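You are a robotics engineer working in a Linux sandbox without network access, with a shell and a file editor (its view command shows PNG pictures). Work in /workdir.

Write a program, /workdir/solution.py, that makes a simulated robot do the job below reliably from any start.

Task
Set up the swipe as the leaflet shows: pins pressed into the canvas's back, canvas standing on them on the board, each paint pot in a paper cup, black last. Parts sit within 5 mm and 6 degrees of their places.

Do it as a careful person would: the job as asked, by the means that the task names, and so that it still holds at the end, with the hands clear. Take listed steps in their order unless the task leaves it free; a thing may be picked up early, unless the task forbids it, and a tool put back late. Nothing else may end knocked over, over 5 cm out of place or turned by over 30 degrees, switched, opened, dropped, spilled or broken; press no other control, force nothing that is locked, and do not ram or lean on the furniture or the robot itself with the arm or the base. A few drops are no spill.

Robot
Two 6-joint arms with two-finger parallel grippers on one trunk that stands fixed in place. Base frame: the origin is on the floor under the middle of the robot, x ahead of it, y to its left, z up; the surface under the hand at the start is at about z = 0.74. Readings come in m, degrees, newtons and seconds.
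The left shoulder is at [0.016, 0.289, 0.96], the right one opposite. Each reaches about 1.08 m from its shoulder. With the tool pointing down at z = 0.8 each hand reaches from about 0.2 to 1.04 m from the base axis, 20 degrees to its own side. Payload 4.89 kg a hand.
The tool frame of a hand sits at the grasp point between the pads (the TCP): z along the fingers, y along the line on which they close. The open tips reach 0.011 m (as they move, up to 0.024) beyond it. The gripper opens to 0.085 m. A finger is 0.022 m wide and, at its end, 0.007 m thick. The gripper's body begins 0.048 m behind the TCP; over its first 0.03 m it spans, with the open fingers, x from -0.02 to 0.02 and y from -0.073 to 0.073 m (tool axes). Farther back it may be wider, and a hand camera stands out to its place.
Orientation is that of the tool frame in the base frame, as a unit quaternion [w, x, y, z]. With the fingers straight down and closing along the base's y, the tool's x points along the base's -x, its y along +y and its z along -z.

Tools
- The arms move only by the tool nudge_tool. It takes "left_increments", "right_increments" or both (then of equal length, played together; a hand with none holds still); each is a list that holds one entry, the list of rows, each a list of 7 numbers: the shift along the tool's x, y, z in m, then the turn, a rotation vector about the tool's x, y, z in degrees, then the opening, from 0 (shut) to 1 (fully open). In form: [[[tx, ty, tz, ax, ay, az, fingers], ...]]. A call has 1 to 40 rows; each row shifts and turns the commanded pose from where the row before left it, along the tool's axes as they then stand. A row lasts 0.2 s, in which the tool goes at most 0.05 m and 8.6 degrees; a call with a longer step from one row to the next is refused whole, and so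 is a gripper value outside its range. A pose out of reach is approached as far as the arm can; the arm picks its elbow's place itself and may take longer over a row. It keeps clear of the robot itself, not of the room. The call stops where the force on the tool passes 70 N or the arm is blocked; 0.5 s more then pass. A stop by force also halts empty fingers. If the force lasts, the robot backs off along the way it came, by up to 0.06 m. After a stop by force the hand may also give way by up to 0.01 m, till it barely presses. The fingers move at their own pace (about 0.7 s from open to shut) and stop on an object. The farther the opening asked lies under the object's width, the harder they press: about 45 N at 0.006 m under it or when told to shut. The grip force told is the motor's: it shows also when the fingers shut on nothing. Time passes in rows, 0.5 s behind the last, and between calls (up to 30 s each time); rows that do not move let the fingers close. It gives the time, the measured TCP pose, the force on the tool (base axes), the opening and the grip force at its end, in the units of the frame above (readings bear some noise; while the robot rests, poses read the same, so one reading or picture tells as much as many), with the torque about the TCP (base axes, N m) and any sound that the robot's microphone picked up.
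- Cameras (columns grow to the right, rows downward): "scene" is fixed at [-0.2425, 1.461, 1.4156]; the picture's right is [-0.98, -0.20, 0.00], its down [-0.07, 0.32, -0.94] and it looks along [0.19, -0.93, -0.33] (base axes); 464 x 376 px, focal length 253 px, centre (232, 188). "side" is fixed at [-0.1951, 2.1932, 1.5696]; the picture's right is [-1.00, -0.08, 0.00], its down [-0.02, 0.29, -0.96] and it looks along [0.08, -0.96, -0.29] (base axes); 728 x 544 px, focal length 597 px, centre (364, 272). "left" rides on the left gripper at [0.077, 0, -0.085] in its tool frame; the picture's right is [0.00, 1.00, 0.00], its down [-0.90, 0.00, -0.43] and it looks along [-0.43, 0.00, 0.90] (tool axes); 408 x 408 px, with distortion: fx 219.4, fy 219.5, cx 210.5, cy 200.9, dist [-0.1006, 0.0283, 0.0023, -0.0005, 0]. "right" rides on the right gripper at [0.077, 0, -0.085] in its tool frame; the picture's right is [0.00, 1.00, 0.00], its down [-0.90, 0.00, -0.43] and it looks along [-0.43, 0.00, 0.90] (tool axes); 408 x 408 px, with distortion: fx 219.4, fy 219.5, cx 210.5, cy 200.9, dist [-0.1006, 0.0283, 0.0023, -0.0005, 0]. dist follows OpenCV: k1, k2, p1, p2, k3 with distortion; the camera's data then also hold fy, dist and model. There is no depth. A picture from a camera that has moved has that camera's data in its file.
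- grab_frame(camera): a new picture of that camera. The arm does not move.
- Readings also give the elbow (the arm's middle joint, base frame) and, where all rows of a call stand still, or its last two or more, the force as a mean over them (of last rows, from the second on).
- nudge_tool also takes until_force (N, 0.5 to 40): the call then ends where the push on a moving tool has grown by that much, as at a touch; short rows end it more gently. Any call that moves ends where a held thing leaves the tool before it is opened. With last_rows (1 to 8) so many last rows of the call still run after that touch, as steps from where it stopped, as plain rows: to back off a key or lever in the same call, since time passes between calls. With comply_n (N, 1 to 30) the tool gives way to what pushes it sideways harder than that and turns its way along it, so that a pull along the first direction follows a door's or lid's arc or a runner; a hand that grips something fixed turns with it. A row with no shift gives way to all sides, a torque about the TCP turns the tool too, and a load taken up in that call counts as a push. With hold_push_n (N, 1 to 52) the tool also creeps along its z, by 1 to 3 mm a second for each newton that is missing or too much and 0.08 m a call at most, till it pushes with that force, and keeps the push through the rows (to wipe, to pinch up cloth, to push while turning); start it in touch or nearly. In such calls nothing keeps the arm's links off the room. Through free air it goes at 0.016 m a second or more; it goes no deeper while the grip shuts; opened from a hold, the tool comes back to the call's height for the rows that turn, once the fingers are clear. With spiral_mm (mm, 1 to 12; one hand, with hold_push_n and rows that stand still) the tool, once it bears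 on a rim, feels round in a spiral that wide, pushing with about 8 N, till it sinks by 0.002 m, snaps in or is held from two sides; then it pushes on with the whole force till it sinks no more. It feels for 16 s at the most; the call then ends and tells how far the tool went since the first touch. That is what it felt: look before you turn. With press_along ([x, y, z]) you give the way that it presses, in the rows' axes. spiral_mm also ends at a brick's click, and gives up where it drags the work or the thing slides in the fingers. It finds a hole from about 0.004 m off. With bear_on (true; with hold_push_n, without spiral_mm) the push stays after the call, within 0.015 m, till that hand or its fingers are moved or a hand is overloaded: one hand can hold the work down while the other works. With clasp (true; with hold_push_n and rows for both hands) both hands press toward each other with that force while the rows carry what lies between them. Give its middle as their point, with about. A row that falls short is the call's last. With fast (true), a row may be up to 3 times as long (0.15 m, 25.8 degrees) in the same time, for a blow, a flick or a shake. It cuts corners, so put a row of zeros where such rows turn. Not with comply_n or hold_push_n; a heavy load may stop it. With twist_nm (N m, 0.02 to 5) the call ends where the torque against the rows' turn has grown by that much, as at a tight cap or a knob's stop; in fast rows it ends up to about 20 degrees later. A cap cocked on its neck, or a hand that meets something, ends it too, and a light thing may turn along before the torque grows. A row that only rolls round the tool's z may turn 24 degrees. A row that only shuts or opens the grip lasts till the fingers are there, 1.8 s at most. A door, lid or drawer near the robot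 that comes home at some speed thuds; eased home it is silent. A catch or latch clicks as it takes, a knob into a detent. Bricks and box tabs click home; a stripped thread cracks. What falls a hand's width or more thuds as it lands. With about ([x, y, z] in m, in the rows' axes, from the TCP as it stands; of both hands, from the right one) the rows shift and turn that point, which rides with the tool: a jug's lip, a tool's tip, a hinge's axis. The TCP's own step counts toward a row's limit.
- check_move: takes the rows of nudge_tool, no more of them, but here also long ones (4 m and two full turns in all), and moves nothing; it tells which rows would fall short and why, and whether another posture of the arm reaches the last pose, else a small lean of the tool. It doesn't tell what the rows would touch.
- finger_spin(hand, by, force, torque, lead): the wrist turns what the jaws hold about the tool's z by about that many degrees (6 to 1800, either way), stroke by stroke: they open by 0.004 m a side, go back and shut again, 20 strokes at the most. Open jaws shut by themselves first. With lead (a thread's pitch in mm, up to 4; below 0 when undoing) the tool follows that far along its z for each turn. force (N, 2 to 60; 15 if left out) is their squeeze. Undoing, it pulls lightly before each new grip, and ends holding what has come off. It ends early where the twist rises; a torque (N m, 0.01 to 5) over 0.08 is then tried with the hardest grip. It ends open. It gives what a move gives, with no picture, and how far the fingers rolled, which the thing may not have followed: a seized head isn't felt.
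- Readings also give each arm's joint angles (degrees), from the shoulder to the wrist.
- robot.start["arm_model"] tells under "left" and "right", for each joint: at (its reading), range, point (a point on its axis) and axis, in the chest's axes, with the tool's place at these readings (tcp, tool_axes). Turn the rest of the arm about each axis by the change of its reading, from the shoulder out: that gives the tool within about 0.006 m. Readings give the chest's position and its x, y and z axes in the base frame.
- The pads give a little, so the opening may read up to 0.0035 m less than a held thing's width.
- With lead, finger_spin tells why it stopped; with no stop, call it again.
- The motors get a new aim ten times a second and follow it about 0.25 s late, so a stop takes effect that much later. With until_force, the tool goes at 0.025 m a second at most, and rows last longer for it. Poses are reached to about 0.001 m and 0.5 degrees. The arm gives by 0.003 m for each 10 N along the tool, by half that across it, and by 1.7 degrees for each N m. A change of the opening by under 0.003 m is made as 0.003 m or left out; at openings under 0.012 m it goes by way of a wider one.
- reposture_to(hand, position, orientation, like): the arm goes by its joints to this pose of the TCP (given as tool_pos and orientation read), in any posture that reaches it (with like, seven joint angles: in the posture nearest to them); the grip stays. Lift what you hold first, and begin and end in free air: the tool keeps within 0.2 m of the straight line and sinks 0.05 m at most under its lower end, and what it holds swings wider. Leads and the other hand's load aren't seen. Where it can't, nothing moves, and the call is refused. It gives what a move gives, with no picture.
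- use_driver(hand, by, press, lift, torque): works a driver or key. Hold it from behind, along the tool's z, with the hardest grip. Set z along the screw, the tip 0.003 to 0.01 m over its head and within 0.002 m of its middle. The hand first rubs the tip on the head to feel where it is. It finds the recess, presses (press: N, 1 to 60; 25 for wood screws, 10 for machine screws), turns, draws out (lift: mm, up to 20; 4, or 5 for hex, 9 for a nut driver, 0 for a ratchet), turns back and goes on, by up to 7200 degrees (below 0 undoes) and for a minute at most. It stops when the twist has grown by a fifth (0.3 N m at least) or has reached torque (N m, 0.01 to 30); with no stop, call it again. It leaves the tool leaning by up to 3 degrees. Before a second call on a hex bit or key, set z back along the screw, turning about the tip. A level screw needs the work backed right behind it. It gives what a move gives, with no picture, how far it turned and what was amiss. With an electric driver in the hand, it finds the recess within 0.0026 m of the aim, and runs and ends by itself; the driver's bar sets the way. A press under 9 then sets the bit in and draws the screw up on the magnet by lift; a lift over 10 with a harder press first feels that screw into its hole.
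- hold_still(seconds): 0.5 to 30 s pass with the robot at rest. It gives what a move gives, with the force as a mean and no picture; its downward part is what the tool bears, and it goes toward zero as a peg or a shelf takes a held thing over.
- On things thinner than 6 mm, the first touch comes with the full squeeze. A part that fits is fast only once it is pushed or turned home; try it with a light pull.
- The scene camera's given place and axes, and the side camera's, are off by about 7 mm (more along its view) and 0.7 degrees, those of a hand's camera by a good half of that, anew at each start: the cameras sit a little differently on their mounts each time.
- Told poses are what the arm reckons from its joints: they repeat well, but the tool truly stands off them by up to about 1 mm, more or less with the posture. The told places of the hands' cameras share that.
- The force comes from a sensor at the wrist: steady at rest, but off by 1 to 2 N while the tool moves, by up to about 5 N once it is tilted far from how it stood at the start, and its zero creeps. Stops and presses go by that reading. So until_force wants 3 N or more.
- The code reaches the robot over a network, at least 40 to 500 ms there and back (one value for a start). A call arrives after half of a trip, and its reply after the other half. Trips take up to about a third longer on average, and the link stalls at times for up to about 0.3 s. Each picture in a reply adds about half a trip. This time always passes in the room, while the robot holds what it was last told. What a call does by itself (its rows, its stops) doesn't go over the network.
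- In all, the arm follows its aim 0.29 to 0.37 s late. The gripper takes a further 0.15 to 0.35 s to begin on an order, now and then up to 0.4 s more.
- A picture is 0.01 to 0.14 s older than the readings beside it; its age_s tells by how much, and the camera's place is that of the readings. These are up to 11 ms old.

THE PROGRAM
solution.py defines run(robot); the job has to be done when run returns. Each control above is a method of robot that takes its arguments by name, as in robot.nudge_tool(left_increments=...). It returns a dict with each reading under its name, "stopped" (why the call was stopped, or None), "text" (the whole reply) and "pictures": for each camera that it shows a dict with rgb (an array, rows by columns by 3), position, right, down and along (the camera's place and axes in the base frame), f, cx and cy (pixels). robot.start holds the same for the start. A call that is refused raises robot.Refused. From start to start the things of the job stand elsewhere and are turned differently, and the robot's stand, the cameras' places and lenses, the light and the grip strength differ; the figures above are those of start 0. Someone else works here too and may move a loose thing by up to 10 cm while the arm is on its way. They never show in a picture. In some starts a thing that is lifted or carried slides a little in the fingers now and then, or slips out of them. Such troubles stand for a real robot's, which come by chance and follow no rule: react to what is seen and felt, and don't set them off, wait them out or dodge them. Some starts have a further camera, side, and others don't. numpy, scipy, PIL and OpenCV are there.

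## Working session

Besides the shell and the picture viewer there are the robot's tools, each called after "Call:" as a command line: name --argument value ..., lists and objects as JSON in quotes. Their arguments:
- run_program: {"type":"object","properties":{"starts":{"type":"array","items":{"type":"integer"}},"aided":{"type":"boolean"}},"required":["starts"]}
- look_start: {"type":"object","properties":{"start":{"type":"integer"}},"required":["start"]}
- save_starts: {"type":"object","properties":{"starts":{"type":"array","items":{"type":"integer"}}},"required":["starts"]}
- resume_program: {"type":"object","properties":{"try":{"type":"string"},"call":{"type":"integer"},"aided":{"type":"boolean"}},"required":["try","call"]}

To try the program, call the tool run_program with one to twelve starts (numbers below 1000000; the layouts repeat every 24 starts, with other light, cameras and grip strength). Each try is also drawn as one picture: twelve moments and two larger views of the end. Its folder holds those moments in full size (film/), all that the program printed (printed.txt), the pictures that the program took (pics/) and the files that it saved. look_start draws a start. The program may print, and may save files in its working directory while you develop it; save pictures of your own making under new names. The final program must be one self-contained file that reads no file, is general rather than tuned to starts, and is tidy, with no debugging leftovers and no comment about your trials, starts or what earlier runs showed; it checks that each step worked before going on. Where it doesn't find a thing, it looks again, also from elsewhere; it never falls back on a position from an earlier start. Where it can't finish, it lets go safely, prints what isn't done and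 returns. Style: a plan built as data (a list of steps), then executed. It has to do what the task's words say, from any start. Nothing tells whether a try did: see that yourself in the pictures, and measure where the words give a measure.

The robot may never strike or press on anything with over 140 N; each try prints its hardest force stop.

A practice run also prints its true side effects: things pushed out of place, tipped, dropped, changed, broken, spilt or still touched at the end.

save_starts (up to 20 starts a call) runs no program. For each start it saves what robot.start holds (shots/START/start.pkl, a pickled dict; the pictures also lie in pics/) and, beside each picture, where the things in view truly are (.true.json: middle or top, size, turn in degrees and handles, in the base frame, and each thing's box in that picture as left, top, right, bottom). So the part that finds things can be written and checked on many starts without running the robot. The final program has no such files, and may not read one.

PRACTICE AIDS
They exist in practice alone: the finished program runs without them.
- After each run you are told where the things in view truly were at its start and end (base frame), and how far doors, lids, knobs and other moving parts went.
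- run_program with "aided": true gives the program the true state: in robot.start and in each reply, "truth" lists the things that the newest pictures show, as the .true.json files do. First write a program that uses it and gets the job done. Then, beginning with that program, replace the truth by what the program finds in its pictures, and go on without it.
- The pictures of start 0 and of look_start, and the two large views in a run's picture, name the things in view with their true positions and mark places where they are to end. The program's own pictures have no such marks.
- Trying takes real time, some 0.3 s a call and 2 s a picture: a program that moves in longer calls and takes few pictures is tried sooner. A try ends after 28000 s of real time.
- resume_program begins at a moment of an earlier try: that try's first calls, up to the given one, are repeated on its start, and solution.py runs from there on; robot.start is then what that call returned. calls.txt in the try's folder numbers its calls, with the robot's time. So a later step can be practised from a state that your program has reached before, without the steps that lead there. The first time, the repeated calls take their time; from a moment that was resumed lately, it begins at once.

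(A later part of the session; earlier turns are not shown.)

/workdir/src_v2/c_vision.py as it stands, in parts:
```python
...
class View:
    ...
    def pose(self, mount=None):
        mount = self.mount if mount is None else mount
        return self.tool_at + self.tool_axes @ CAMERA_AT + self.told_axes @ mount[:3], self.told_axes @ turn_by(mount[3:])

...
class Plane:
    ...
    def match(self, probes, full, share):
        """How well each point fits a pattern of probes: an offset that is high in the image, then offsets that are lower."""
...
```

```bash
cd /workdir; grep -l crack runs/019*/log.txt; grep -h crack runs/019*/log.txt | cut -c1-200; cat > seg.sh <<'E'
# usage: sh seg.sh run from to
awk -v a=$2 -v b=$3 '/^  \. #/{n=substr($2,2)+0} /^== STEP/{match($0,/#[0-9]+/); n=substr($0,RSTART+1,RLENGTH-1)+0} n>=a && n<=b' runs/$1/log.txt | sed -E 's/ +/ /g; s/\[ /[/g; s/ \]/]/g; s/stopped in row ([0-9]+) \([a-z]+ hand\):/@\1/; s/; the commanded pose.*//' | cut -c1-${4:-150}
E
sh seg.sh 019_start16 163 187; echo; sh seg.sh 019_start19 100 122
```

```text
== STEP green pot in its cup #163 real 556 cpu 32
 . #164 390.7 r [1.0055 -0.2134 0.9407] e[0.2 -0.4 1.8] F[-0.5 -0.1 -0.5] g0.0851 0.0 
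 look v059 right
 plan pot green [1.0641 -0.1977 0.816] [-0. -0. -1.] 0.9
 ('right', 0.074, 3.6, 45) None
 . #166 398.3 r [1.0629 -0.1993 0.863] e[0.3 -0.3 2.7] F[-1.1 -0.5 -1.] g0.0743 0.1 
 look v060 right
 hover pot [0.4763 -0.4901 0.] 7.016709298534876e-15 0.96
 . #168 400.0 r [1.0637 -0.2 0.8603] e[0.9 -0.8 2.7] F[-1.1 0. -0.8] g0.0743 0.0 
 . #169 403.0 r [1.0636 -0.2 0.8205] e[0.8 -0.8 2.9] F[-1.1 -0.1 -0.8] g0.074 0.0 
 . #170 405.2 r [1.0636 -0.2001 0.8208] e[0.8 -0.9 3.2] F[-1.2 -0.3 -0.7] g0.0576 25.1 
 . #171 410.1 r [0.9149 0.1428 0.9205] e[0.7 -1.1 2.7] F[-1. -1.1 -1.9] g0.0576 25.7 
 look v061 right
 tight [0.0068 0.118 0.2298] [-0.0415 0.0049 -0.0415] 0.83
 TRUTH pot prior-true [-1. -0.3 -0.6] tilt 0 0 seen-true [-1. -0.2 -0.4] 0
 board marks [] [0.8005 0.0101 -89.9984]
 . #173 416.9 r [0.8267 -0.0013 1.0484] e[0.1 -1.3 2.7] F[-0.4 -0.4 -1.1] g0.0576 25.3 
 look v062 right
 board marks [0, 1, 2, 3, 4, 5, 6, 7, 8] [0.8005 0.0098 -89.9548]
 . #175 423.2 r [0.9149 0.1418 0.9203] e[1. -1.9 2.3] F[-1.2 -0.6 -2.] g0.0576 25.9 
 look v063 right
 tight [-0.0578 0.1466 -0.118] [-0.0578 -0.0193 -0.058] 0.77
 TRUTH pot prior-true [-1.5 -0.8 -0.6] tilt 0 0 seen-true [-1.6 -0.6 -0.7] 0
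 board marks [] [0.8005 0.0098 -89.9548]
 . #177 430.0 r [0.8269 -0.001 1.0478] e[0.3 -0.8 2.1] F[-0.3 -0.2 -1.1] g0.0576 25.5 
 look v064 right
 board marks [0, 1, 2, 3, 4, 5, 6, 7, 8] [0.8005 0.0098 -89.9644]
 . #179 436.4 r [0.9141 0.1424 0.9203] e[0.3 -1.5 2.4] F[-1.3 -0.9 -1.9] g0.0576 24.9 
 look v065 right
 tight [-0.0629 0.065 0.2169] [-0.0214 -0.0168 -0.0215] 0.83
 TRUTH pot prior-true [-1.1 -0.3 -1.7] tilt 0 0 seen-true [-1.2 -0.2 -1.4] 0
 board marks [] [0.8005 0.0098 -89.9644]
 . #181 443.1 r [0.8273 -0.0011 1.0478] e[0.7 -0.9 2.1] F[-0.4 -0.1 -1.2] g0.0576 25.3 
 look v066 right
 board marks [0, 1, 2, 3, 4, 5, 6, 7, 8] [0.8004 0.0097 -89.954]
>> green pot in its cup: the pot doesn't go into its place
 look v067 right
 tight [0.3975 -0.0305 0.9822] [0.0087 0.1315 0.0093] 1.0
 TRUTH pot prior-true [-1.3 0.2 0.1] tilt 55 54 seen-true [-0.8 0.2 1.1] 55
 . #184 448.4 r [0.8434 -0.2566 0.9182] e[1.2 6.4 71.7] F[-0.4 -0.3 -0.2] g0.0468 0.1 @20 the held thing lef heard: thud
 look v068 right
 TRUTH pot prior-true [93.5 -20.5 -65.6] tilt 2 80 gone [0.872, -0.267, 0.763]
>> Getting clear: the pot has slipped out
 . #186 454.4 r [0.8603 0.1131 0.9424] e[-0.7 -0.5 -0.1] F[-0.5 -0.8 -0.5] g0.0851 0.1 
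 look v069 right
 rack empty [(0, 26.1)]
 rack cup [(1, 0.6), (3, 1.5), (2, 0.5), (0, 1.8)]
 rack pot []
== STEP green pot in its cup #187 real 663 cpu 34

== STEP green pot in its cup #100 real 351 cpu 17
 . #101 250.6 r [0.9927 -0.1782 0.9427] e[0.1 -0. 0.1] F[-0.2 0.7 0.6] g0.0853 0.0 
 look v032 right
 plan pot green [1.0375 -0.1641 0.816] [-0. -0. -1.] 0.93
 ('right', 0.074, 3.2, 40) None
 . #103 257.7 r [1.0359 -0.1656 0.8606] e[-0.1 -0.3 -0.1] F[-0.4 1.1 -0.1] g0.0745 0.1 
 look v033 right
 hover pot [1.5186 -0.5302 0.] 7.016709298534876e-15 0.88
 . #105 259.3 r [1.0376 -0.1656 0.8609] e[-0. 0. 0.1] F[-0.2 1.2 -0.1] g0.0745 0.0 
 . #106 262.3 r [1.0375 -0.166 0.8207] e[-0.1 -0.4 -0.1] F[-0.5 0.7 0.3] g0.0745 0.0 
 . #107 263.9 r [1.0374 -0.166 0.8208] e[-0.2 -0.4 -0.] F[-0.7 0.8 0.3] g0.0575 23.5 
 . #108 268.3 r [0.9129 0.1456 0.917] e[0.2 0.1 -0.8] F[-0.5 0.3 -2.1] g0.0575 23.2 
 look v034 right
 tight [0.2233 0.1502 -0.1605] [-0.0616 0.001 -0.0514] 1.0
 TRUTH pot prior-true [0.6 -0.7 1.5] tilt 0 0 seen-true [0.8 -0.5 1.4] 0
 board marks [] [0.8001 0.0111 -89.8413]
 . #110 274.9 r [0.8261 0.0018 1.0457] e[-0.1 0.5 -0.] F[0.2 0.2 -0.7] g0.0575 23.5 
 look v035 right
 board marks [0, 1, 2, 3, 4, 5, 6, 7, 8] [0.8002 0.0111 -89.8212]
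 . #112 281.2 r [0.9128 0.1458 0.9172] e[0.3 0.2 -0.3] F[-0.9 -0.3 -2.] g0.0575 23.1 
 look v036 right
 tight [0.1371 0.0255 0.0144] [-0.0179 0.0129 -0.015] 1.0
 TRUTH pot prior-true [0.2 -0.3 0.6] tilt 0 0 seen-true [0.4 -0.3 0.6] 0
 board marks [] [0.8002 0.0111 -89.8212]
 . #114 287.8 r [0.827 0.0018 1.0455] e[0.7 0.6 -0.2] F[0.1 0.5 -1.2] g0.0575 23.6 
 look v037 right
 board marks [0, 1, 2, 3, 4, 5, 6, 7, 8] [0.8003 0.0111 -89.818]
 . #116 294.1 r [0.9133 0.1453 0.9172] e[0.7 -0.2 -0.3] F[-0.7 -0.1 -1.5] g0.0575 23.4 
 look v038 right
 tight [-0.1047 0.0092 -0.0113] [-0.0116 -0.0217 -0.0096] 1.0
 TRUTH pot prior-true [0.5 -0.9 0.7] tilt 0 0 seen-true [0.4 -0.9 0.7] 0
 board marks [] [0.8003 0.0111 -89.818]
 . #118 300.7 r [0.8266 0.0017 1.046] e[0.2 0.5 0.3] F[-0.2 0.5 -1.2] g0.0575 23.5 
 look v039 right
 board marks [0, 1, 2, 3, 4, 5, 6, 7, 8] [0.8004 0.0111 -89.8224]
>> green pot in its cup: the pot doesn't go into its place
 look v040 right
 tight [-0.1883 0.2258 0.0868] [-0.0773 -0.0086 -0.0644] 1.0
 TRUTH pot prior-true [-0.2 1. 0.6] tilt 49 49 seen-true [-0.4 1.3 0.7] 49
 . #121 305.4 r [0.7825 -0.2607 0.8464] e[0.1 0.2 0.7] F[-1.4 -2. -3.6] g0.0575 23.5 
 look v041 right
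 tight [-0.1667 -0.147 0.3004] [0.0543 0.0155 0.0452] 1.0
 TRUTH pot prior-true [0.3 0.9 0.6] tilt 0 1 seen-true [0.1 0.7 0.9] 0
```

```bash
cd /workdir && wc -l src/*.py debug.py mode.py dev.py && cat src/a_geometry.py src/b_arms.py
```

```text
   145 src/a_geometry.py
   193 src/b_arms.py
   292 src/c_vision.py
   255 src/d_things.py
   150 src/e_scene.py
   139 src/f_planner.py
   594 src/g_steps.py
    43 src/h_plan.py
    78 debug.py
    34 mode.py
    32 dev.py
  1955 total
"""Sets up a paint swipe: pins into the canvas, canvas onto the board, cups into the rack, pots into the cups."""
import copy
import itertools
from collections import Counter
from dataclasses import dataclass
from functools import partial

import cv2
import numpy as np
from scipy.ndimage import gaussian_filter, gaussian_filter1d
from scipy.optimize import least_squares
from scipy.spatial.transform import Rotation

# ---------------------------------------------------------------- the kit (metres; heights are in the base frame)

TABLE = 0.74

CANVAS_HALF, CANVAS_THICK, CANVAS_BAR = np.array([0.1525, 0.051]), 0.022, 0.03
CANVAS_BOX, CANVAS_BACK = np.append(CANVAS_HALF, CANVAS_THICK / 2), TABLE + CANVAS_THICK
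CORNERS = np.array([[-1, -1], [-1, 1], [1, -1], [1, 1]])
HOLES = CORNERS * [0.1385, 0.037]

# The board's frame lies amid its four spots; x runs along it and y points to the rack.
WELLS = np.array([[0.068 * k, 0.114] for k in range(-2, 3)])
SPOT_RADIUS, WELL_RADIUS = 0.012, 0.0237
SPOT_FLOOR, BOARD_TOP, WELL_EDGE, RACK_TOP, WELL_FLOOR = TABLE + np.array([0.0135, 0.016, 0.032, 0.034, 0.012])
LEAFLET_ORDER = ("green", "magenta", "teal", "violet", "black")

BLOCK_BOX, BLOCK_TOP = np.array([0.09, 0.024, 0.0105]), TABLE + 0.021

# Outlines as distances from the top and radii; a pin's needle goes on from its body to the full length.
OUTLINES = {
    "pin": np.array([[0, 9.2], [0.8, 9.8], [4, 9.8], [6.7, 6.3], [22.7, 7], [29.2, 12.6], [30.7, 12.6]]) / 1000,
    "cup": np.array([[0, 26.5], [1.3, 26.6], [2.6, 25.3], [55, 19.3]]) / 1000,
    "pot": np.array([[0, 29], [8, 29], [9, 27], [76, 16.5]]) / 1000,
}
# The height of the middle and the slope of the axis of a thing that lies on its side.
LYING = {"pin": (0.0115, 5.0), "cup": (0.0228, -7.7), "pot": (0.0232, -10.4)}
PIN_BODY, PIN_LENGTH = 0.031, 0.044
CANVAS_FACE = SPOT_FLOOR + PIN_BODY + CANVAS_THICK

CUP_HIGH, CUP_WIDE, CUP_RIM = 0.055, 0.054, 0.0255
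POT_HIGH, LID_DISC = 0.076, 0.0203

# The heights of the things' tops in their places, and how far they must be lifted to pass over the others.
SEATED = {"pin": CANVAS_BACK + PIN_BODY, "cup": WELL_FLOOR + CUP_HIGH, "pot": WELL_FLOOR + 0.005 + POT_HIGH}
RISES = {"pin": 0.05, "cup": 0.08, "pot": 0.08}

UP = np.array([0.0, 0.0, 1.0])
FINGERS_DOWN = np.diag([-1.0, 1.0, -1.0])


class Trouble(Exception):
    """Something didn't work out; the step is to be tried again."""


class Slip(Trouble):
    """A move ended because the fingers lost the feel of what they held."""


# ---------------------------------------------------------------- geometry

def unit(v):
    v = np.asarray(v, float)
    return v / np.linalg.norm(v, axis=-1, keepdims=True)


def rot(axis, deg):
    """Rotation matrices about the axis "x", "y" or "z"."""
    i = "xyz".index(axis)
    j, k = (i + 1) % 3, (i + 2) % 3
    angle = np.radians(deg)
    matrix = np.zeros(np.shape(angle) + (3, 3))
    matrix[..., i, i] = 1
    matrix[..., j, j] = matrix[..., k, k] = np.cos(angle)
    matrix[..., k, j], matrix[..., j, k] = np.sin(angle), -np.sin(angle)
    return matrix


def turn_of(matrix):
    """Rotation vector of a matrix, in degrees."""
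    return np.degrees(Rotation.from_matrix(matrix).as_rotvec())


def turn_by(vector):
    return Rotation.from_rotvec(np.radians(vector)).as_matrix()


def turn_onto(a, b):
    """The shortest rotation that takes one direction to another."""
    return turn_by(unit(np.cross(a, b) + [1e-12, 0, 0]) * angle_between(a, b))


def angle_between(a, b):
    return float(np.degrees(np.arctan2(np.linalg.norm(np.cross(a, b)), np.dot(a, b))))


def heading(deg, rise=0.0):
    return (rot("z", deg) @ rot("y", -rise))[..., 0]


def bearing(v):
    return float(np.degrees(np.arctan2(v[1], v[0])))


def wrap(deg, period=360):
    return (deg + period / 2) % period - period / 2


def at_height(xy, z):
    xy = np.asarray(xy, float)[..., :2]
    return np.concatenate([xy, np.full(xy.shape[:-1] + (1,), z)], -1)


def apart(a, b):
    """Distance in the table's plane."""
    return np.linalg.norm(np.asarray(a)[..., :2] - np.asarray(b)[..., :2], axis=-1)


def placed(frame, local):
    """Points of a flat frame (x, y, yaw) in the base frame."""
    return np.asarray(local, float) @ rot("z", frame[2])[:2, :2].T + frame[:2]


def fit_frame(local, seen):
    """The flat frame that takes the local points nearest to the seen ones."""
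    local, seen = np.asarray(local, float), np.asarray(seen, float)[:, :2]
    a, b = local - local.mean(0), seen - seen.mean(0)
    yaw = bearing([np.sum(a * b), np.sum(a[:, 0] * b[:, 1] - a[:, 1] * b[:, 0])])
    return np.array([*(seen.mean(0) - rot("z", yaw)[:2, :2] @ local.mean(0)), yaw])


def facing(yaw, lean=0.0):
    """Tool pointing down, leaned toward the bearing yaw; the camera rides on the side away from that bearing."""
    return rot("z", yaw) @ rot("y", -np.asarray(lean, float)) @ FINGERS_DOWN


def spokes(count):
    return heading(np.arange(count) * 360 / count)


def lattice(*axes):
    """All combinations of the given values, as rows."""
    return np.array(list(itertools.product(*axes)), float)


# ---------------------------------------------------------------- arms

SHOULDER = np.array([0.06, 0.42, 0.96])
MIRROR = {"left": np.array([1.0, 1.0, 1.0]), "right": np.array([1.0, -1.0, 1.0])}
UPPER_ARM, FOREARM, WRIST_SIDE, WRIST_OUT, TOOL_LENGTH = 0.425, 0.392, 0.134, 0.1, 0.242
JOINT_RANGE = np.array([[-100, 100], [-40, 105], [10, 155], [0, 268], [25, 155], [-171, 171]])
FULL_GAP = 0.085
OVERHEAD = TABLE + 0.115
CAMERA_AT = np.array([0.0768, 0.0, -0.085])


def joints_for(side, at, axes):
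    """Joint angles for tool poses, with the elbow up; not a number where a pose is out of reach."""
    flip = MIRROR[side]
    axes = axes * flip * flip[:, None]
    wrist = at * flip - TOOL_LENGTH * axes[..., 2] - SHOULDER
    radius = np.hypot(wrist[..., 0], wrist[..., 1])
    with np.errstate(invalid="ignore"):
        pan = np.arctan2(wrist[..., 1], wrist[..., 0]) + np.arcsin(WRIST_SIDE / radius)
        local = rot("z", -np.degrees(pan)) @ axes @ FINGERS_DOWN
        pitch = np.arctan2(local[..., 0, 2], local[..., 2, 2])
        out = np.sqrt(radius ** 2 - WRIST_SIDE ** 2) - WRIST_OUT * np.cos(pitch)
        up = wrist[..., 2] + WRIST_OUT * np.sin(pitch)
        elbow = np.arccos((out ** 2 + up ** 2 - UPPER_ARM ** 2 - FOREARM ** 2) / (2 * UPPER_ARM * FOREARM))
    lift = np.arctan2(out, up) - np.arctan2(FOREARM * np.sin(elbow), UPPER_ARM + FOREARM * np.cos(elbow))
    swing = np.arccos(np.clip(local[..., 1, 2], -1, 1))
    roll = np.arctan2(local[..., 1, 0], local[..., 1, 1])
    return np.degrees(np.stack([-pan, lift, elbow, lift + elbow - pitch, swing, roll], -1))


def axes_for(side, joints):
    """The tool's axes at these joint angles."""
    pan, lift, elbow, bend, swing, roll = np.moveaxis(joints, -1, 0)
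    axes = rot("z", -pan) @ rot("y", lift + elbow - bend) @ rot("x", swing - 90) @ rot("z", roll) @ FINGERS_DOWN
    return axes * MIRROR[side] * MIRROR[side][:, None]


def ease(side, at, axes):
    """Degrees that the joint nearest to its limit has left at tool poses; negative where the arm can't take them."""
    joints = joints_for(side, at, axes)
    room = np.minimum(joints - JOINT_RANGE[:, 0], JOINT_RANGE[:, 1] - joints).min(-1)
    folded = 275 - joints[..., 3] - np.maximum(np.abs(joints[..., 4] - 90) - 25, 0)
    return np.nan_to_num(np.minimum(room, folded), nan=-99.0)


def tip_reach(gap):
    """How far the fingertips stand beyond the TCP."""
    return np.sqrt(0.0575 ** 2 - (gap / 2 - 0.0055) ** 2) - 0.0336


def hand_points(gap):
    """Points on the skin of the fingers, the gripper and the camera, in the tool's frame."""
    inner, tip = gap / 2, tip_reach(gap)
    finger = [lattice([-0.011, -0.0055, 0, 0.0055, 0.011], [inner, inner + 0.008], tip - np.array([0, 0.008, 0.016])),
              lattice([-0.0135, 0, 0.0135], [inner + 0.013], [tip - 0.022]),
              lattice([-0.0135, 0, 0.0135], [inner + 0.022], [tip - 0.034]),
              lattice([-0.02, 0, 0.02], [inner + 0.013, inner + 0.031], [tip - 0.047]),
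              lattice([-0.02, 0.02], [0.03, 0.05, 0.07], [-0.06, -0.085])]
    body = [at_height(0.045 * spokes(12), z) for z in (-0.068, -0.11, -0.15)]
    wrist = [at_height(0.06 * spokes(12), z) for z in (-0.19, -0.24, -0.29)]
    camera = CAMERA_AT + lattice(*[[-0.02, 0, 0.02]] * 3)
    return np.vstack([*finger, np.vstack(finger) * [1, -1, 1], *body, *wrist, camera])


class Hand:
    """One arm, with the pose that it was last told, what it carries and what is known of its camera's mount."""

    def __init__(self, robot, side):
        self.robot, self.side, self.reply = robot, side, robot.start
        self.at, self.axes = self.measured()
        self.opening = min(self.gap, FULL_GAP)
        self.load = np.zeros((0, 3))
        self.mount = np.zeros(6)

    def measured(self):
        w, x, y, z = self.reply[self.side + "_orientation"]
        return np.array(self.reply[self.side + "_tool_pos"], float), Rotation.from_quat([x, y, z, w]).as_matrix()

    @property
    def gap(self):
        return float(self.reply[self.side + "_finger_gap"])

    @property
    def squeeze(self):
        return float(self.reply[self.side + "_gripper_force"])

    @property
    def force(self):
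        return np.array(self.reply[self.side + "_contact_force"], float)

    def play(self, poses, pace=0.04, still=2, **options):
        """Goes straight from pose to pose (None pauses); tells why the move was stopped, if it was."""
        rest = [0.0] * 6 + [float(np.clip(self.opening / FULL_GAP, 0, 1))]
        rows, at, axes = [], self.at, self.axes
        for pose in poses:
            if pose is None:
                rows.append((rest, at, axes))
                continue
            shift, turn = pose[0] - at, turn_of(axes.T @ pose[1])
            count = int(max(np.linalg.norm(shift) / pace, np.linalg.norm(turn) / 8)) + 1
            for _ in range(count):
                row = [*map(float, axes.T @ shift / count), *map(float, turn / count), rest[6]]
                at, axes = at + shift / count, axes @ turn_by(turn / count)
                rows.append((row, at, axes))
        rows += [(rest, at, axes)] * still
        for first in range(0, len(rows), 40):
            part = rows[first:first + 40]
            self.reply = self.robot.nudge_tool(**{self.side + "_increments": [[row for row, _, _ in part]]}, **options)
            self.at, self.axes = part[-1][1:]
            trace(self)
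            if self.reply["stopped"] or np.linalg.norm(self.measured()[0] - self.at) > 0.02:
                self.at, self.axes = self.measured()
                return self.reply["stopped"] or "fell short"
        return None

    def go(self, at, axes=None, pace=0.04):
        self.follow([(np.asarray(at, float), self.axes if axes is None else axes)], pace)

    def follow(self, poses, pace=0.04):
        stopped = self.play(poses, pace)
        if stopped:
            raise (Slip if "left the tool" in stopped else Trouble)(f"the {self.side} arm didn't get through: {stopped}")

    def shift(self, by, pace=0.04):
        self.go(self.at + by, pace=pace)

    def arrive(self, at, axes, within=0.0006):
        """Goes to a near pose, making up for how far the arm stands off what it is told."""
        for _ in range(3):
            now, turned = self.measured()
            if np.linalg.norm(at - now) < within and np.linalg.norm(turn_of(axes @ turned.T)) < 0.6:
                break
            self.go(self.at + at - now, axes @ turned.T @ self.axes, 0.01)

    def feel(self, by, force, pace=0.005):
        """Goes on till the push has grown by a force; tells whether it met something."""
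        return self.play([(self.at + by, self.axes)], pace, until_force=force) is not None

    def fingers(self, gap):
        """Opens or shuts the fingers, going on where a soft thing has made them halt."""
        self.opening = gap
        if self.play([], still=1) and abs(self.gap - gap) > 0.002:
            self.play([], still=1)

    def press_in(self, force):
        """Feels round below for a hole and presses into it; tells whether something snapped home."""
        self.play([], still=3, hold_push_n=force, spiral_mm=5, press_along=[*map(float, -UP @ self.axes)])
        self.at, self.axes = self.measured()
        return "snap" in self.reply["text"]

    def travel(self, at, axes, floor, upright=False):
        """Goes up till hand and load are above the floor's height, across, and down to a pose."""
        start, goal = joints_for(self.side, self.at, self.axes), joints_for(self.side, at, axes)
        if np.isnan(goal).any():
            raise Trouble(f"the {self.side} arm can't reach {np.round(at, 3)}")
        if np.isnan(start).any():
            start = np.delete(self.reply[self.side + "_joint angles"], 2)
        count = int(max(np.abs(goal - start).max() / 6, np.linalg.norm(at - self.at) / 0.035)) + 1
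        shares = np.linspace(0, 1, count + 1)
        turns = axes_for(self.side, start + shares[:, None] * (goal - start))
        places = self.at + shares[:, None] * (at - self.at)
        if upright:
            spins = turns @ self.axes.T
            yaws = np.degrees(np.arctan2(spins[:, 1, 0] - spins[:, 0, 1], spins[:, 0, 0] + spins[:, 1, 1]))
            level = rot("z", yaws) @ self.axes
            if (ease(self.side, places, level) > 0).all():
                turns = level
        lowest = (turns[:, 2] @ np.vstack([hand_points(self.opening), self.load]).T).min(1)
        places[:, 2] = np.maximum(places[:, 2], floor - lowest)
        for _ in range(15):
            short = np.nan_to_num(joints_for(self.side, places, turns)[:, 2]) < JOINT_RANGE[2, 0]
            places[short, :2] += 0.004 * unit((SHOULDER * MIRROR[self.side] - places[short])[:, :2])
        poses = list(zip(places, turns))
        rise = [None] * 2 * int(places[0, 2] > self.at[2] + 0.005)
        sink = [None] * 2 * int(places[-1, 2] > at[2] + 0.005)
        self.follow(poses[:1] + rise + poses[1:] + sink + [(at, axes)])

    def look(self):
        picture = self.robot.grab_frame(camera=self.side)["pictures"][self.side]
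        return View(picture, self.mount, self.gap, *self.measured())

    def peer(self, target, distance, yaw=0.0, lean=0.0):
        """Takes a picture of a point from about the given side, leaning the hand outward as far as its reach needs."""
        outward = rot("z", bearing(target - SHOULDER * MIRROR[self.side]))
        axes = outward @ rot("y", -np.arange(0.0, 60, 4)) @ outward.T @ facing(yaw, lean)
        places = target - axes @ (CAMERA_AT + distance * heading(180, 80))
        fits = np.flatnonzero(ease(self.side, places, axes) > 10)
        if not len(fits):
            raise Trouble(f"the {self.side} camera can't be brought to {np.round(target, 2)}")
        self.travel(places[fits[0]], axes[fits[0]], OVERHEAD)
        return self.look()
```

```bash
cd /workdir && cat src/c_vision.py
```

```text
# ---------------------------------------------------------------- pictures

class View:
    """A hand camera's picture, placed by the tool's pose and the present estimate of the mount's error."""

    def __init__(self, picture, mount, gap, tool_at, tool_axes):
        self.mount, self.gap, self.tool_at, self.tool_axes = mount, gap, tool_at, tool_axes
        self.told_axes = Rotation.from_matrix(np.array([picture[k] for k in ("right", "down", "along")]).T).as_matrix()
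        self.focal = np.array([picture["f"], picture.get("fy", picture["f"])], float)
        self.centre = np.array([picture["cx"], picture["cy"]], float) - 0.5
        self.lens = np.asarray(picture.get("dist", np.zeros(5)), float)
        self.rgb = np.asarray(picture["rgb"], np.float32)
        self.tone = np.log(self.rgb + 8)
        self.light = np.log(self.rgb.mean(2) + 8)
        self.pale = self.tone.min(2)
        self.warm = self.tone[..., 0] - self.tone[..., 2]
        self.red = np.ascontiguousarray(self.rgb[..., 0]) / 100

    def pose(self, mount=None):
        mount = self.mount if mount is None else mount
        return self.tool_at + self.tool_axes @ CAMERA_AT + self.told_axes @ mount[:3], self.told_axes @ turn_by(mount[3:])

    @property
    def eye(self):
        return self.pose()[0]

    def pixels(self, points, mount=None):
        origin, axes = self.pose(mount)
        local = (np.asarray(points, float) - origin) @ axes
        depth = np.maximum(local[..., 2], 1e-4)
        x, y = np.clip(local[..., 0] / depth, -3, 3), np.clip(local[..., 1] / depth, -3, 3)
        k1, k2, p1, p2, k3 = self.lens
        r2 = x * x + y * y
        gain = 1 + r2 * (k1 + r2 * (k2 + r2 * k3))
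        bent = np.stack([x * gain + 2 * p1 * x * y + p2 * (r2 + 2 * x * x),
                         y * gain + 2 * p2 * x * y + p1 * (r2 + 2 * y * y)], -1)
        return bent * self.focal + self.centre

    def on_plane(self, pixel, z):
        bent = (np.asarray(pixel, float).reshape(1, 1, 2) - self.centre) / self.focal
        flat = cv2.undistortPointsIter(bent, np.eye(3), self.lens, None, None, (3, 30, 1e-8)).ravel()
        origin, axes = self.pose()
        ray = axes @ at_height(flat, 1.0)
        return origin + ray * (z - origin[2]) / min(ray[2], -1e-3)

    def shows(self, points):
        """Whether points lie in the picture and clear of the hand's own fingers."""
        pixels = self.pixels(points)
        x, y = np.moveaxis((pixels - self.centre) / self.focal, -1, 0)
        inside = ((pixels > 1) & (pixels < np.array(self.light.shape[::-1]) - 2)).all(-1)
        tips = self.tool_at + np.array([[0.011, -self.gap / 2, tip_reach(self.gap)],
                                        [0.011, self.gap / 2, tip_reach(self.gap)]]) @ self.tool_axes.T
        (left, top), (right, _) = (self.pixels(tips) - self.centre) / self.focal
        between = (x > left + 0.07 * (right - left) + 0.02) & (x < right - 0.07 * (right - left) - 0.02) & (y < 0.65)
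        beside = np.maximum(np.maximum(left - x, x - right) - 0.12, 0)
        return inside & ((y < top - 0.025 + np.minimum(0.5 * beside, 0.15)) | between)

    def sample(self, image, points):
        pixels = self.pixels(points).astype(np.float32)
        grid = pixels.reshape(-1, pixels.shape[-2], 2)
        values = cv2.remap(getattr(self, image), grid[..., 0], grid[..., 1], cv2.INTER_LINEAR, borderMode=cv2.BORDER_REPLICATE)
        return values.reshape(pixels.shape[:-1] + getattr(self, image).shape[2:])

    def grain(self, point):
        """The size of a pixel at a point."""
        return float(np.linalg.norm(point - self.eye) / self.focal[0])


class Plane:
    """A view redrawn as a map of a level plane."""

    def __init__(self, view, image, z, around, reach, step):
        axis = np.arange(-reach, reach, step)
        self.step = step
        self.grid = at_height(np.stack(np.meshgrid(around[0] + axis, around[1] + axis, indexing="ij"), -1), z)
        self.values = cv2.GaussianBlur(view.sample(image, self.grid), (0, 0), 0.6)
        self.shown = view.shows(self.grid).astype(np.float32)

    def shifted(self, layer, offset):
        shift = np.array([[1, 0, -offset[1] / self.step], [0, 1, -offset[0] / self.step]])
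        return cv2.warpAffine(layer, shift, layer.shape[::-1])

    def match(self, probes, full, share):
        """How well each point fits a pattern of probes: an offset that is high in the image, then offsets that are lower."""
        total, squares, count = np.zeros((3,) + self.values.shape, np.float32)
        for high, *lower in probes:
            seen = self.shifted(self.shown, high) * self.shifted(self.shown, lower[-1]) > 0.99
            contrast = self.shifted(self.values, high) - sum(self.shifted(self.values, low) for low in lower) / len(lower)
            vote = seen * np.tanh(contrast / full)
            total += vote
            squares += vote * vote
            count += seen
        mean = total / np.maximum(count, 1)
        spread = np.sqrt(np.maximum(squares / np.maximum(count, 1) - mean * mean, 0))
        return (mean - 0.5 * spread) * (count >= share * len(probes)) * (0.7 + 0.3 * count / len(probes))


# Round features: the image they show in, a radius that is light, radii that are darker, the contrast that counts fully.
MARKS = {
    "hole": ("light", (0.0085, 0.0), 0.25),
    "spot": ("light", (0.008, 0.018), 0.4),
    "well": ("light", (0.028, 0.018), 0.3),
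    "rim": ("light", (0.0255, 0.021, 0.03), 0.08),
    "lid": ("pale", (0.025, 0.015), 0.4),
}


def find_marks(view, kind, z, around, reach, least, most=12):
    """Round features of a kind in the plane z, as rows of x, y, z and score, the best first."""
    image, radii, full = MARKS[kind]
    plane = Plane(view, image, z, around, reach + 0.035, 0.001 if reach < 0.15 else 0.0015)
    score = cv2.GaussianBlur(plane.match(spokes(20)[:, None] * np.array(radii)[:, None], full, 0.7), (0, 0), 1.0)
    window = np.ones((2 * int(min(radii[0], 0.02) / plane.step) + 1,) * 2, np.uint8)
    peaks = (score >= cv2.dilate(score, window)) & (score > least) & (apart(plane.grid, around) < reach)
    found = np.column_stack([plane.grid[peaks], score[peaks]])
    return found[np.argsort(-found[:, 3])][:most]


def find_slab(view, image, half, z, around, reach, full):
    """The level rectangle that stands out best in an image, as its frame and its score."""
    plane = Plane(view, image, z, around, reach + half[0], 0.003)
    sides = np.vstack([lattice(np.linspace(-0.85, 0.85, 6), [-1, 1]), lattice([-1, 1], [-0.5, 0, 0.5])])
    outward = np.trunc(sides)
    probes = np.stack([sides * half - 0.007 * outward, sides * half + 0.018 * outward], 1)
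    yaws = np.arange(-90.0, 90, 5)
    scores = np.array([cv2.GaussianBlur(plane.match(placed([0, 0, yaw], probes), full, 0.75), (0, 0), 2) for yaw in yaws])
    scores[:, apart(plane.grid, around) > reach] = -1
    turn, row, column = np.unravel_index(scores.argmax(), scores.shape)
    return np.array([*plane.grid[row, column, :2], yaws[turn]]), float(scores.max())


def fit_ring(view, image, centre, radius, shape, slack=0.004):
    """Fits a level circle to an edge (shape +1: lighter outside, -1: darker outside) or a light ridge (shape 0).

    Gives its centre, its radius and the share of it that was seen, or None."""
    centre, ways = np.array(centre[:3], float), spokes(48)
    step, blur = 0.0002, max(0.0005, 0.6 * view.grain(centre))
    for span in (slack, max(0.002, 2 * blur)):
        radii = radius + np.arange(-span - 3 * blur, span + 3 * blur, step)
        points = centre + ways[:, None] * radii[:, None]
        profile = gaussian_filter1d(view.sample(image, points).astype(float), blur / step, axis=1, mode="nearest")
        slope = np.gradient(profile, axis=1)
        strength = shape * slope if shape else -np.gradient(slope, axis=1)
        strength[:, np.abs(radii - radius) > span] = -1
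        best, top = radii[strength.argmax(1)], strength.max(1)
        usable = view.shows(centre + ways * radius) & (top > 0.15 * np.percentile(top, 75))
        if usable.sum() < 20:
            return None
        design, found = at_height(ways, 1.0)[usable], best[usable]
        triples = np.random.default_rng(0).integers(0, len(found), (60, 3))
        guesses = np.einsum("nij,nj->ni", np.linalg.pinv(design[triples]), found[triples])
        tolerance = max(0.0005, 0.6 * blur)
        errors = np.minimum(np.abs(guesses @ design.T - found), 1.5 * tolerance)
        fit = guesses[(errors ** 2).sum(1).argmin()]
        for _ in range(3):
            good = np.abs(design @ fit - found) < 1.5 * tolerance
            if good.sum() < 16:
                return None
            fit = np.linalg.lstsq(design[good], found[good], rcond=None)[0]
        centre[:2] += fit[:2]
        radius = fit[2]
    return centre, radius, good.sum() / len(ways)


def fit_hole(view, centre):
    """The middle of one of the canvas's holes near a point, or None."""
    centre = np.array(centre[:3], float)
    axis = np.arange(-0.0105, 0.0106, 0.0003)
    offsets = at_height(np.stack(np.meshgrid(axis, axis), -1), 0.0)
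    radius = np.linalg.norm(offsets, axis=-1)
    border, design = (radius > 0.0075) & (radius < 0.0105), at_height(offsets, 1.0)
    for _ in range(5):
        patch = view.sample("light", centre + offsets)
        dark = design @ np.linalg.lstsq(design[border], patch[border], rcond=None)[0] - patch
        depth = dark[radius < 0.005].max()
        weight = np.maximum(dark - 0.3 * depth, 0) * (radius < 0.0065)
        if depth < 0.12:
            return None
        centre += np.tensordot(weight, offsets, 2) / weight.sum()
    return centre if view.shows(centre + 0.007 * spokes(8)).all() and dark[border].std() < 0.25 * depth else None


def fit_spot(view, centre):
    ring = fit_ring(view, "light", centre, SPOT_RADIUS, -1)
    return ring[0] if ring and ring[2] > 0.6 and abs(ring[1] - SPOT_RADIUS) < 0.002 else None


def fit_well(view, centre):
    ring = fit_ring(view, "light", centre, WELL_RADIUS, 1, 0.005)
    return ring[0] if ring and ring[2] > 0.5 and abs(ring[1] - WELL_RADIUS) < 0.003 else None


def match_frames(local, candidates, tolerance):
    """Frames that lay a pattern on found points (a list of them for each of its points), as (matches, frame), best first."""
    results = []
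    for i, j in itertools.combinations(range(len(local)), 2):
        length = apart(local[i], local[j])
        for a, b in itertools.product(candidates[i], candidates[j]):
            if abs(apart(a, b) - length) < tolerance + 0.02 * length:
                pairs = {}
                for k, (point, found) in enumerate(zip(placed(fit_frame(local[[i, j]], [a, b]), local), candidates)):
                    if len(found) and apart(found, point).min() < 2 * tolerance + 0.01 * length:
                        pairs[k] = found[apart(found, point).argmin()]
                if len(pairs) > 1:
                    frame = fit_frame(local[list(pairs)], list(pairs.values()))
                    error = apart(placed(frame, local[list(pairs)]), list(pairs.values())).sum()
                    results.append((len(pairs) - error / (4 * tolerance), pairs, frame))
    return [(pairs, frame) for _, pairs, frame in sorted(results, key=lambda result: -result[0])]


def round_edges(outline, at, axes, eye):
    """Points and outward normals on the silhouette of a turned body, whose outline runs from at along its z; axes may squash it."""
    eye = np.linalg.solve(axes, eye - at)
    s, r = outline.T
    ring, ways = spokes(24), np.diff(outline, axis=0, prepend=[[s[0], 0]], append=[[s[-1], 0]])
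    axial, radial = unit(ways[:, ::-1] * [-1, 1]).T
    points, tangents = [], []
    for k in range(len(outline)):
        rim = ring * r[k] + UP * s[k]
        before, after = (np.sum((ring * radial[i] + UP * axial[i]) * (eye - rim), 1) for i in (k, k + 1))
        points += list(rim[before * after < 0])
        tangents += list(np.cross(UP, ring)[before * after < 0])
        cosine = (r[k] + axial[k + 1] / max(radial[k + 1], 1e-6) * (s[k] - eye[2])) / np.hypot(*eye[:2])
        if k + 1 < len(outline) and abs(cosine) < 1:
            count = int(np.linalg.norm(ways[k + 1]) / (0.25 * r[k]))
            for way in heading(bearing(eye) + np.degrees(np.arccos(cosine)) * np.array([-1, 1])):
                run = way * ways[k + 1, 1] + UP * ways[k + 1, 0]
                points += [way * r[k] + UP * s[k] + run * (i + 0.5) / count for i in range(count)]
                tangents += [run] * count
    points = np.array(points)
    normals = unit(np.cross(tangents, points - eye))
    normals *= np.sign(np.sum(normals * (points - UP * np.clip(points[:, 2:], s[0] + 0.002, s[-1] - 0.002)), 1))[:, None]
    rays = points[:, None] + unit(points - eye)[:, None] * np.linspace(-s[-1], s[-1], 61)[:, None]
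    hidden = np.hypot(rays[..., 0], rays[..., 1]) < np.interp(rays[..., 2], s, r, left=0, right=0) - 0.0008
    free = ~(hidden & (rays[..., 2] > s[0] + 0.0005) & (rays[..., 2] < s[-1] - 0.0005)).any(1)
    return points[free] @ axes.T + at, unit(normals[free] @ np.linalg.inv(axes))


def box_edges(half, at, axes, eye):
    """Points and outward normals on the silhouette of a box."""
    eye = (eye - at) @ axes
    points, normals = [], []
    for along, signs in itertools.product(range(3), CORNERS):
        across = [(along + 1) % 3, (along + 2) % 3]
        if np.prod(eye[across] * signs - half[across]) < 0:
            edge = np.zeros((int(half[along] / 0.006) + 1, 3))
            edge[:, across], edge[:, along] = half[across] * signs, np.linspace(-1, 1, len(edge)) * (half[along] - 0.007)
            normal = unit(np.cross(np.eye(3)[along], edge[0] - eye))
            points += list(edge)
            normals += [normal * np.sign(normal @ edge[0])] * len(edge)
    return np.array(points) @ axes.T + at, np.array(normals) @ axes.T


def fit_outline(view, edges, at, axes, spread, slack, image="tone", shape=0):
    """Moves a body till its edges lie on edges of the picture (shape +1: higher outside, -1: lower outside, 0: any).

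    The columns of spread are the likely errors of the given pose, as shifts and turns in radians.
    Gives the pose and the share of the edges in view that were found."""
    state, start, grain = np.zeros(spread.shape[1]), (at, axes), view.grain(at)
    share = 0.0
    for span in np.maximum(slack * np.array([1, 1, 0.6, 0.35, 0.2, 0.1, 0]), 1.8 * grain):
        points, normals = edges(at, axes, view.eye)
        shown = view.shows(points)
        if shown.sum() < 12:
            return at, axes, 0.0
        points, normals = points[shown], normals[shown]
        offsets = np.arange(-int(4 * span / grain) - 6, int(4 * span / grain) + 7) * grain / 4
        profile = view.sample(image, points[:, None] + normals[:, None] * offsets[:, None]).astype(float)
        slope = 4 * gaussian_filter1d(profile, 2.0, axis=1, order=1, mode="nearest")
        strength = np.maximum(shape * slope, 0) if shape else np.linalg.norm(slope, axis=-1)
        peaks = (strength >= np.roll(strength, 1, 1)) & (strength > np.roll(strength, -1, 1)) & (np.abs(offsets) <= span)
        best = (peaks * np.minimum(strength, 0.1 + 0.3 * strength) * np.exp(-(offsets / span) ** 2)).argmax(1)
        before, top, after = (strength[np.arange(len(best)), (best + i) % len(offsets)] for i in (-1, 0, 1))
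        found = offsets[best] + grain / 8 * np.clip((after - before) / (2 * top - before - after + 1e-9), -1, 1)
        sure = peaks[np.arange(len(best)), best] * np.clip(top / 0.02 - 0.5, 0, 1)
        design = np.hstack([normals, np.cross(points - at, normals)]) @ spread / grain
        step = np.zeros_like(state)
        for scale in np.geomspace(span / grain, max(0.5, 0.15 * span / grain), 5):
            weight = sure / (1 + ((found / grain - design @ step) / scale) ** 2) ** 2
            step = np.linalg.solve(design.T * weight @ design + np.eye(len(state)), design.T * weight @ found / grain - state)
        share = float(np.mean(sure * (np.abs(found / grain - design @ step) < 0.9)))
        state += step
        motion = spread @ state
        at, axes = start[0] + motion[:3], turn_by(np.degrees(motion[3:])) @ start[1]
    return at, axes, share


def leeway(shifts, turns, axes=np.eye(3)):
    """Likely errors of a pose, in metres along and degrees about the given axes."""
    return np.kron(np.eye(2), axes) * np.concatenate([shifts, np.radians(turns)])
```

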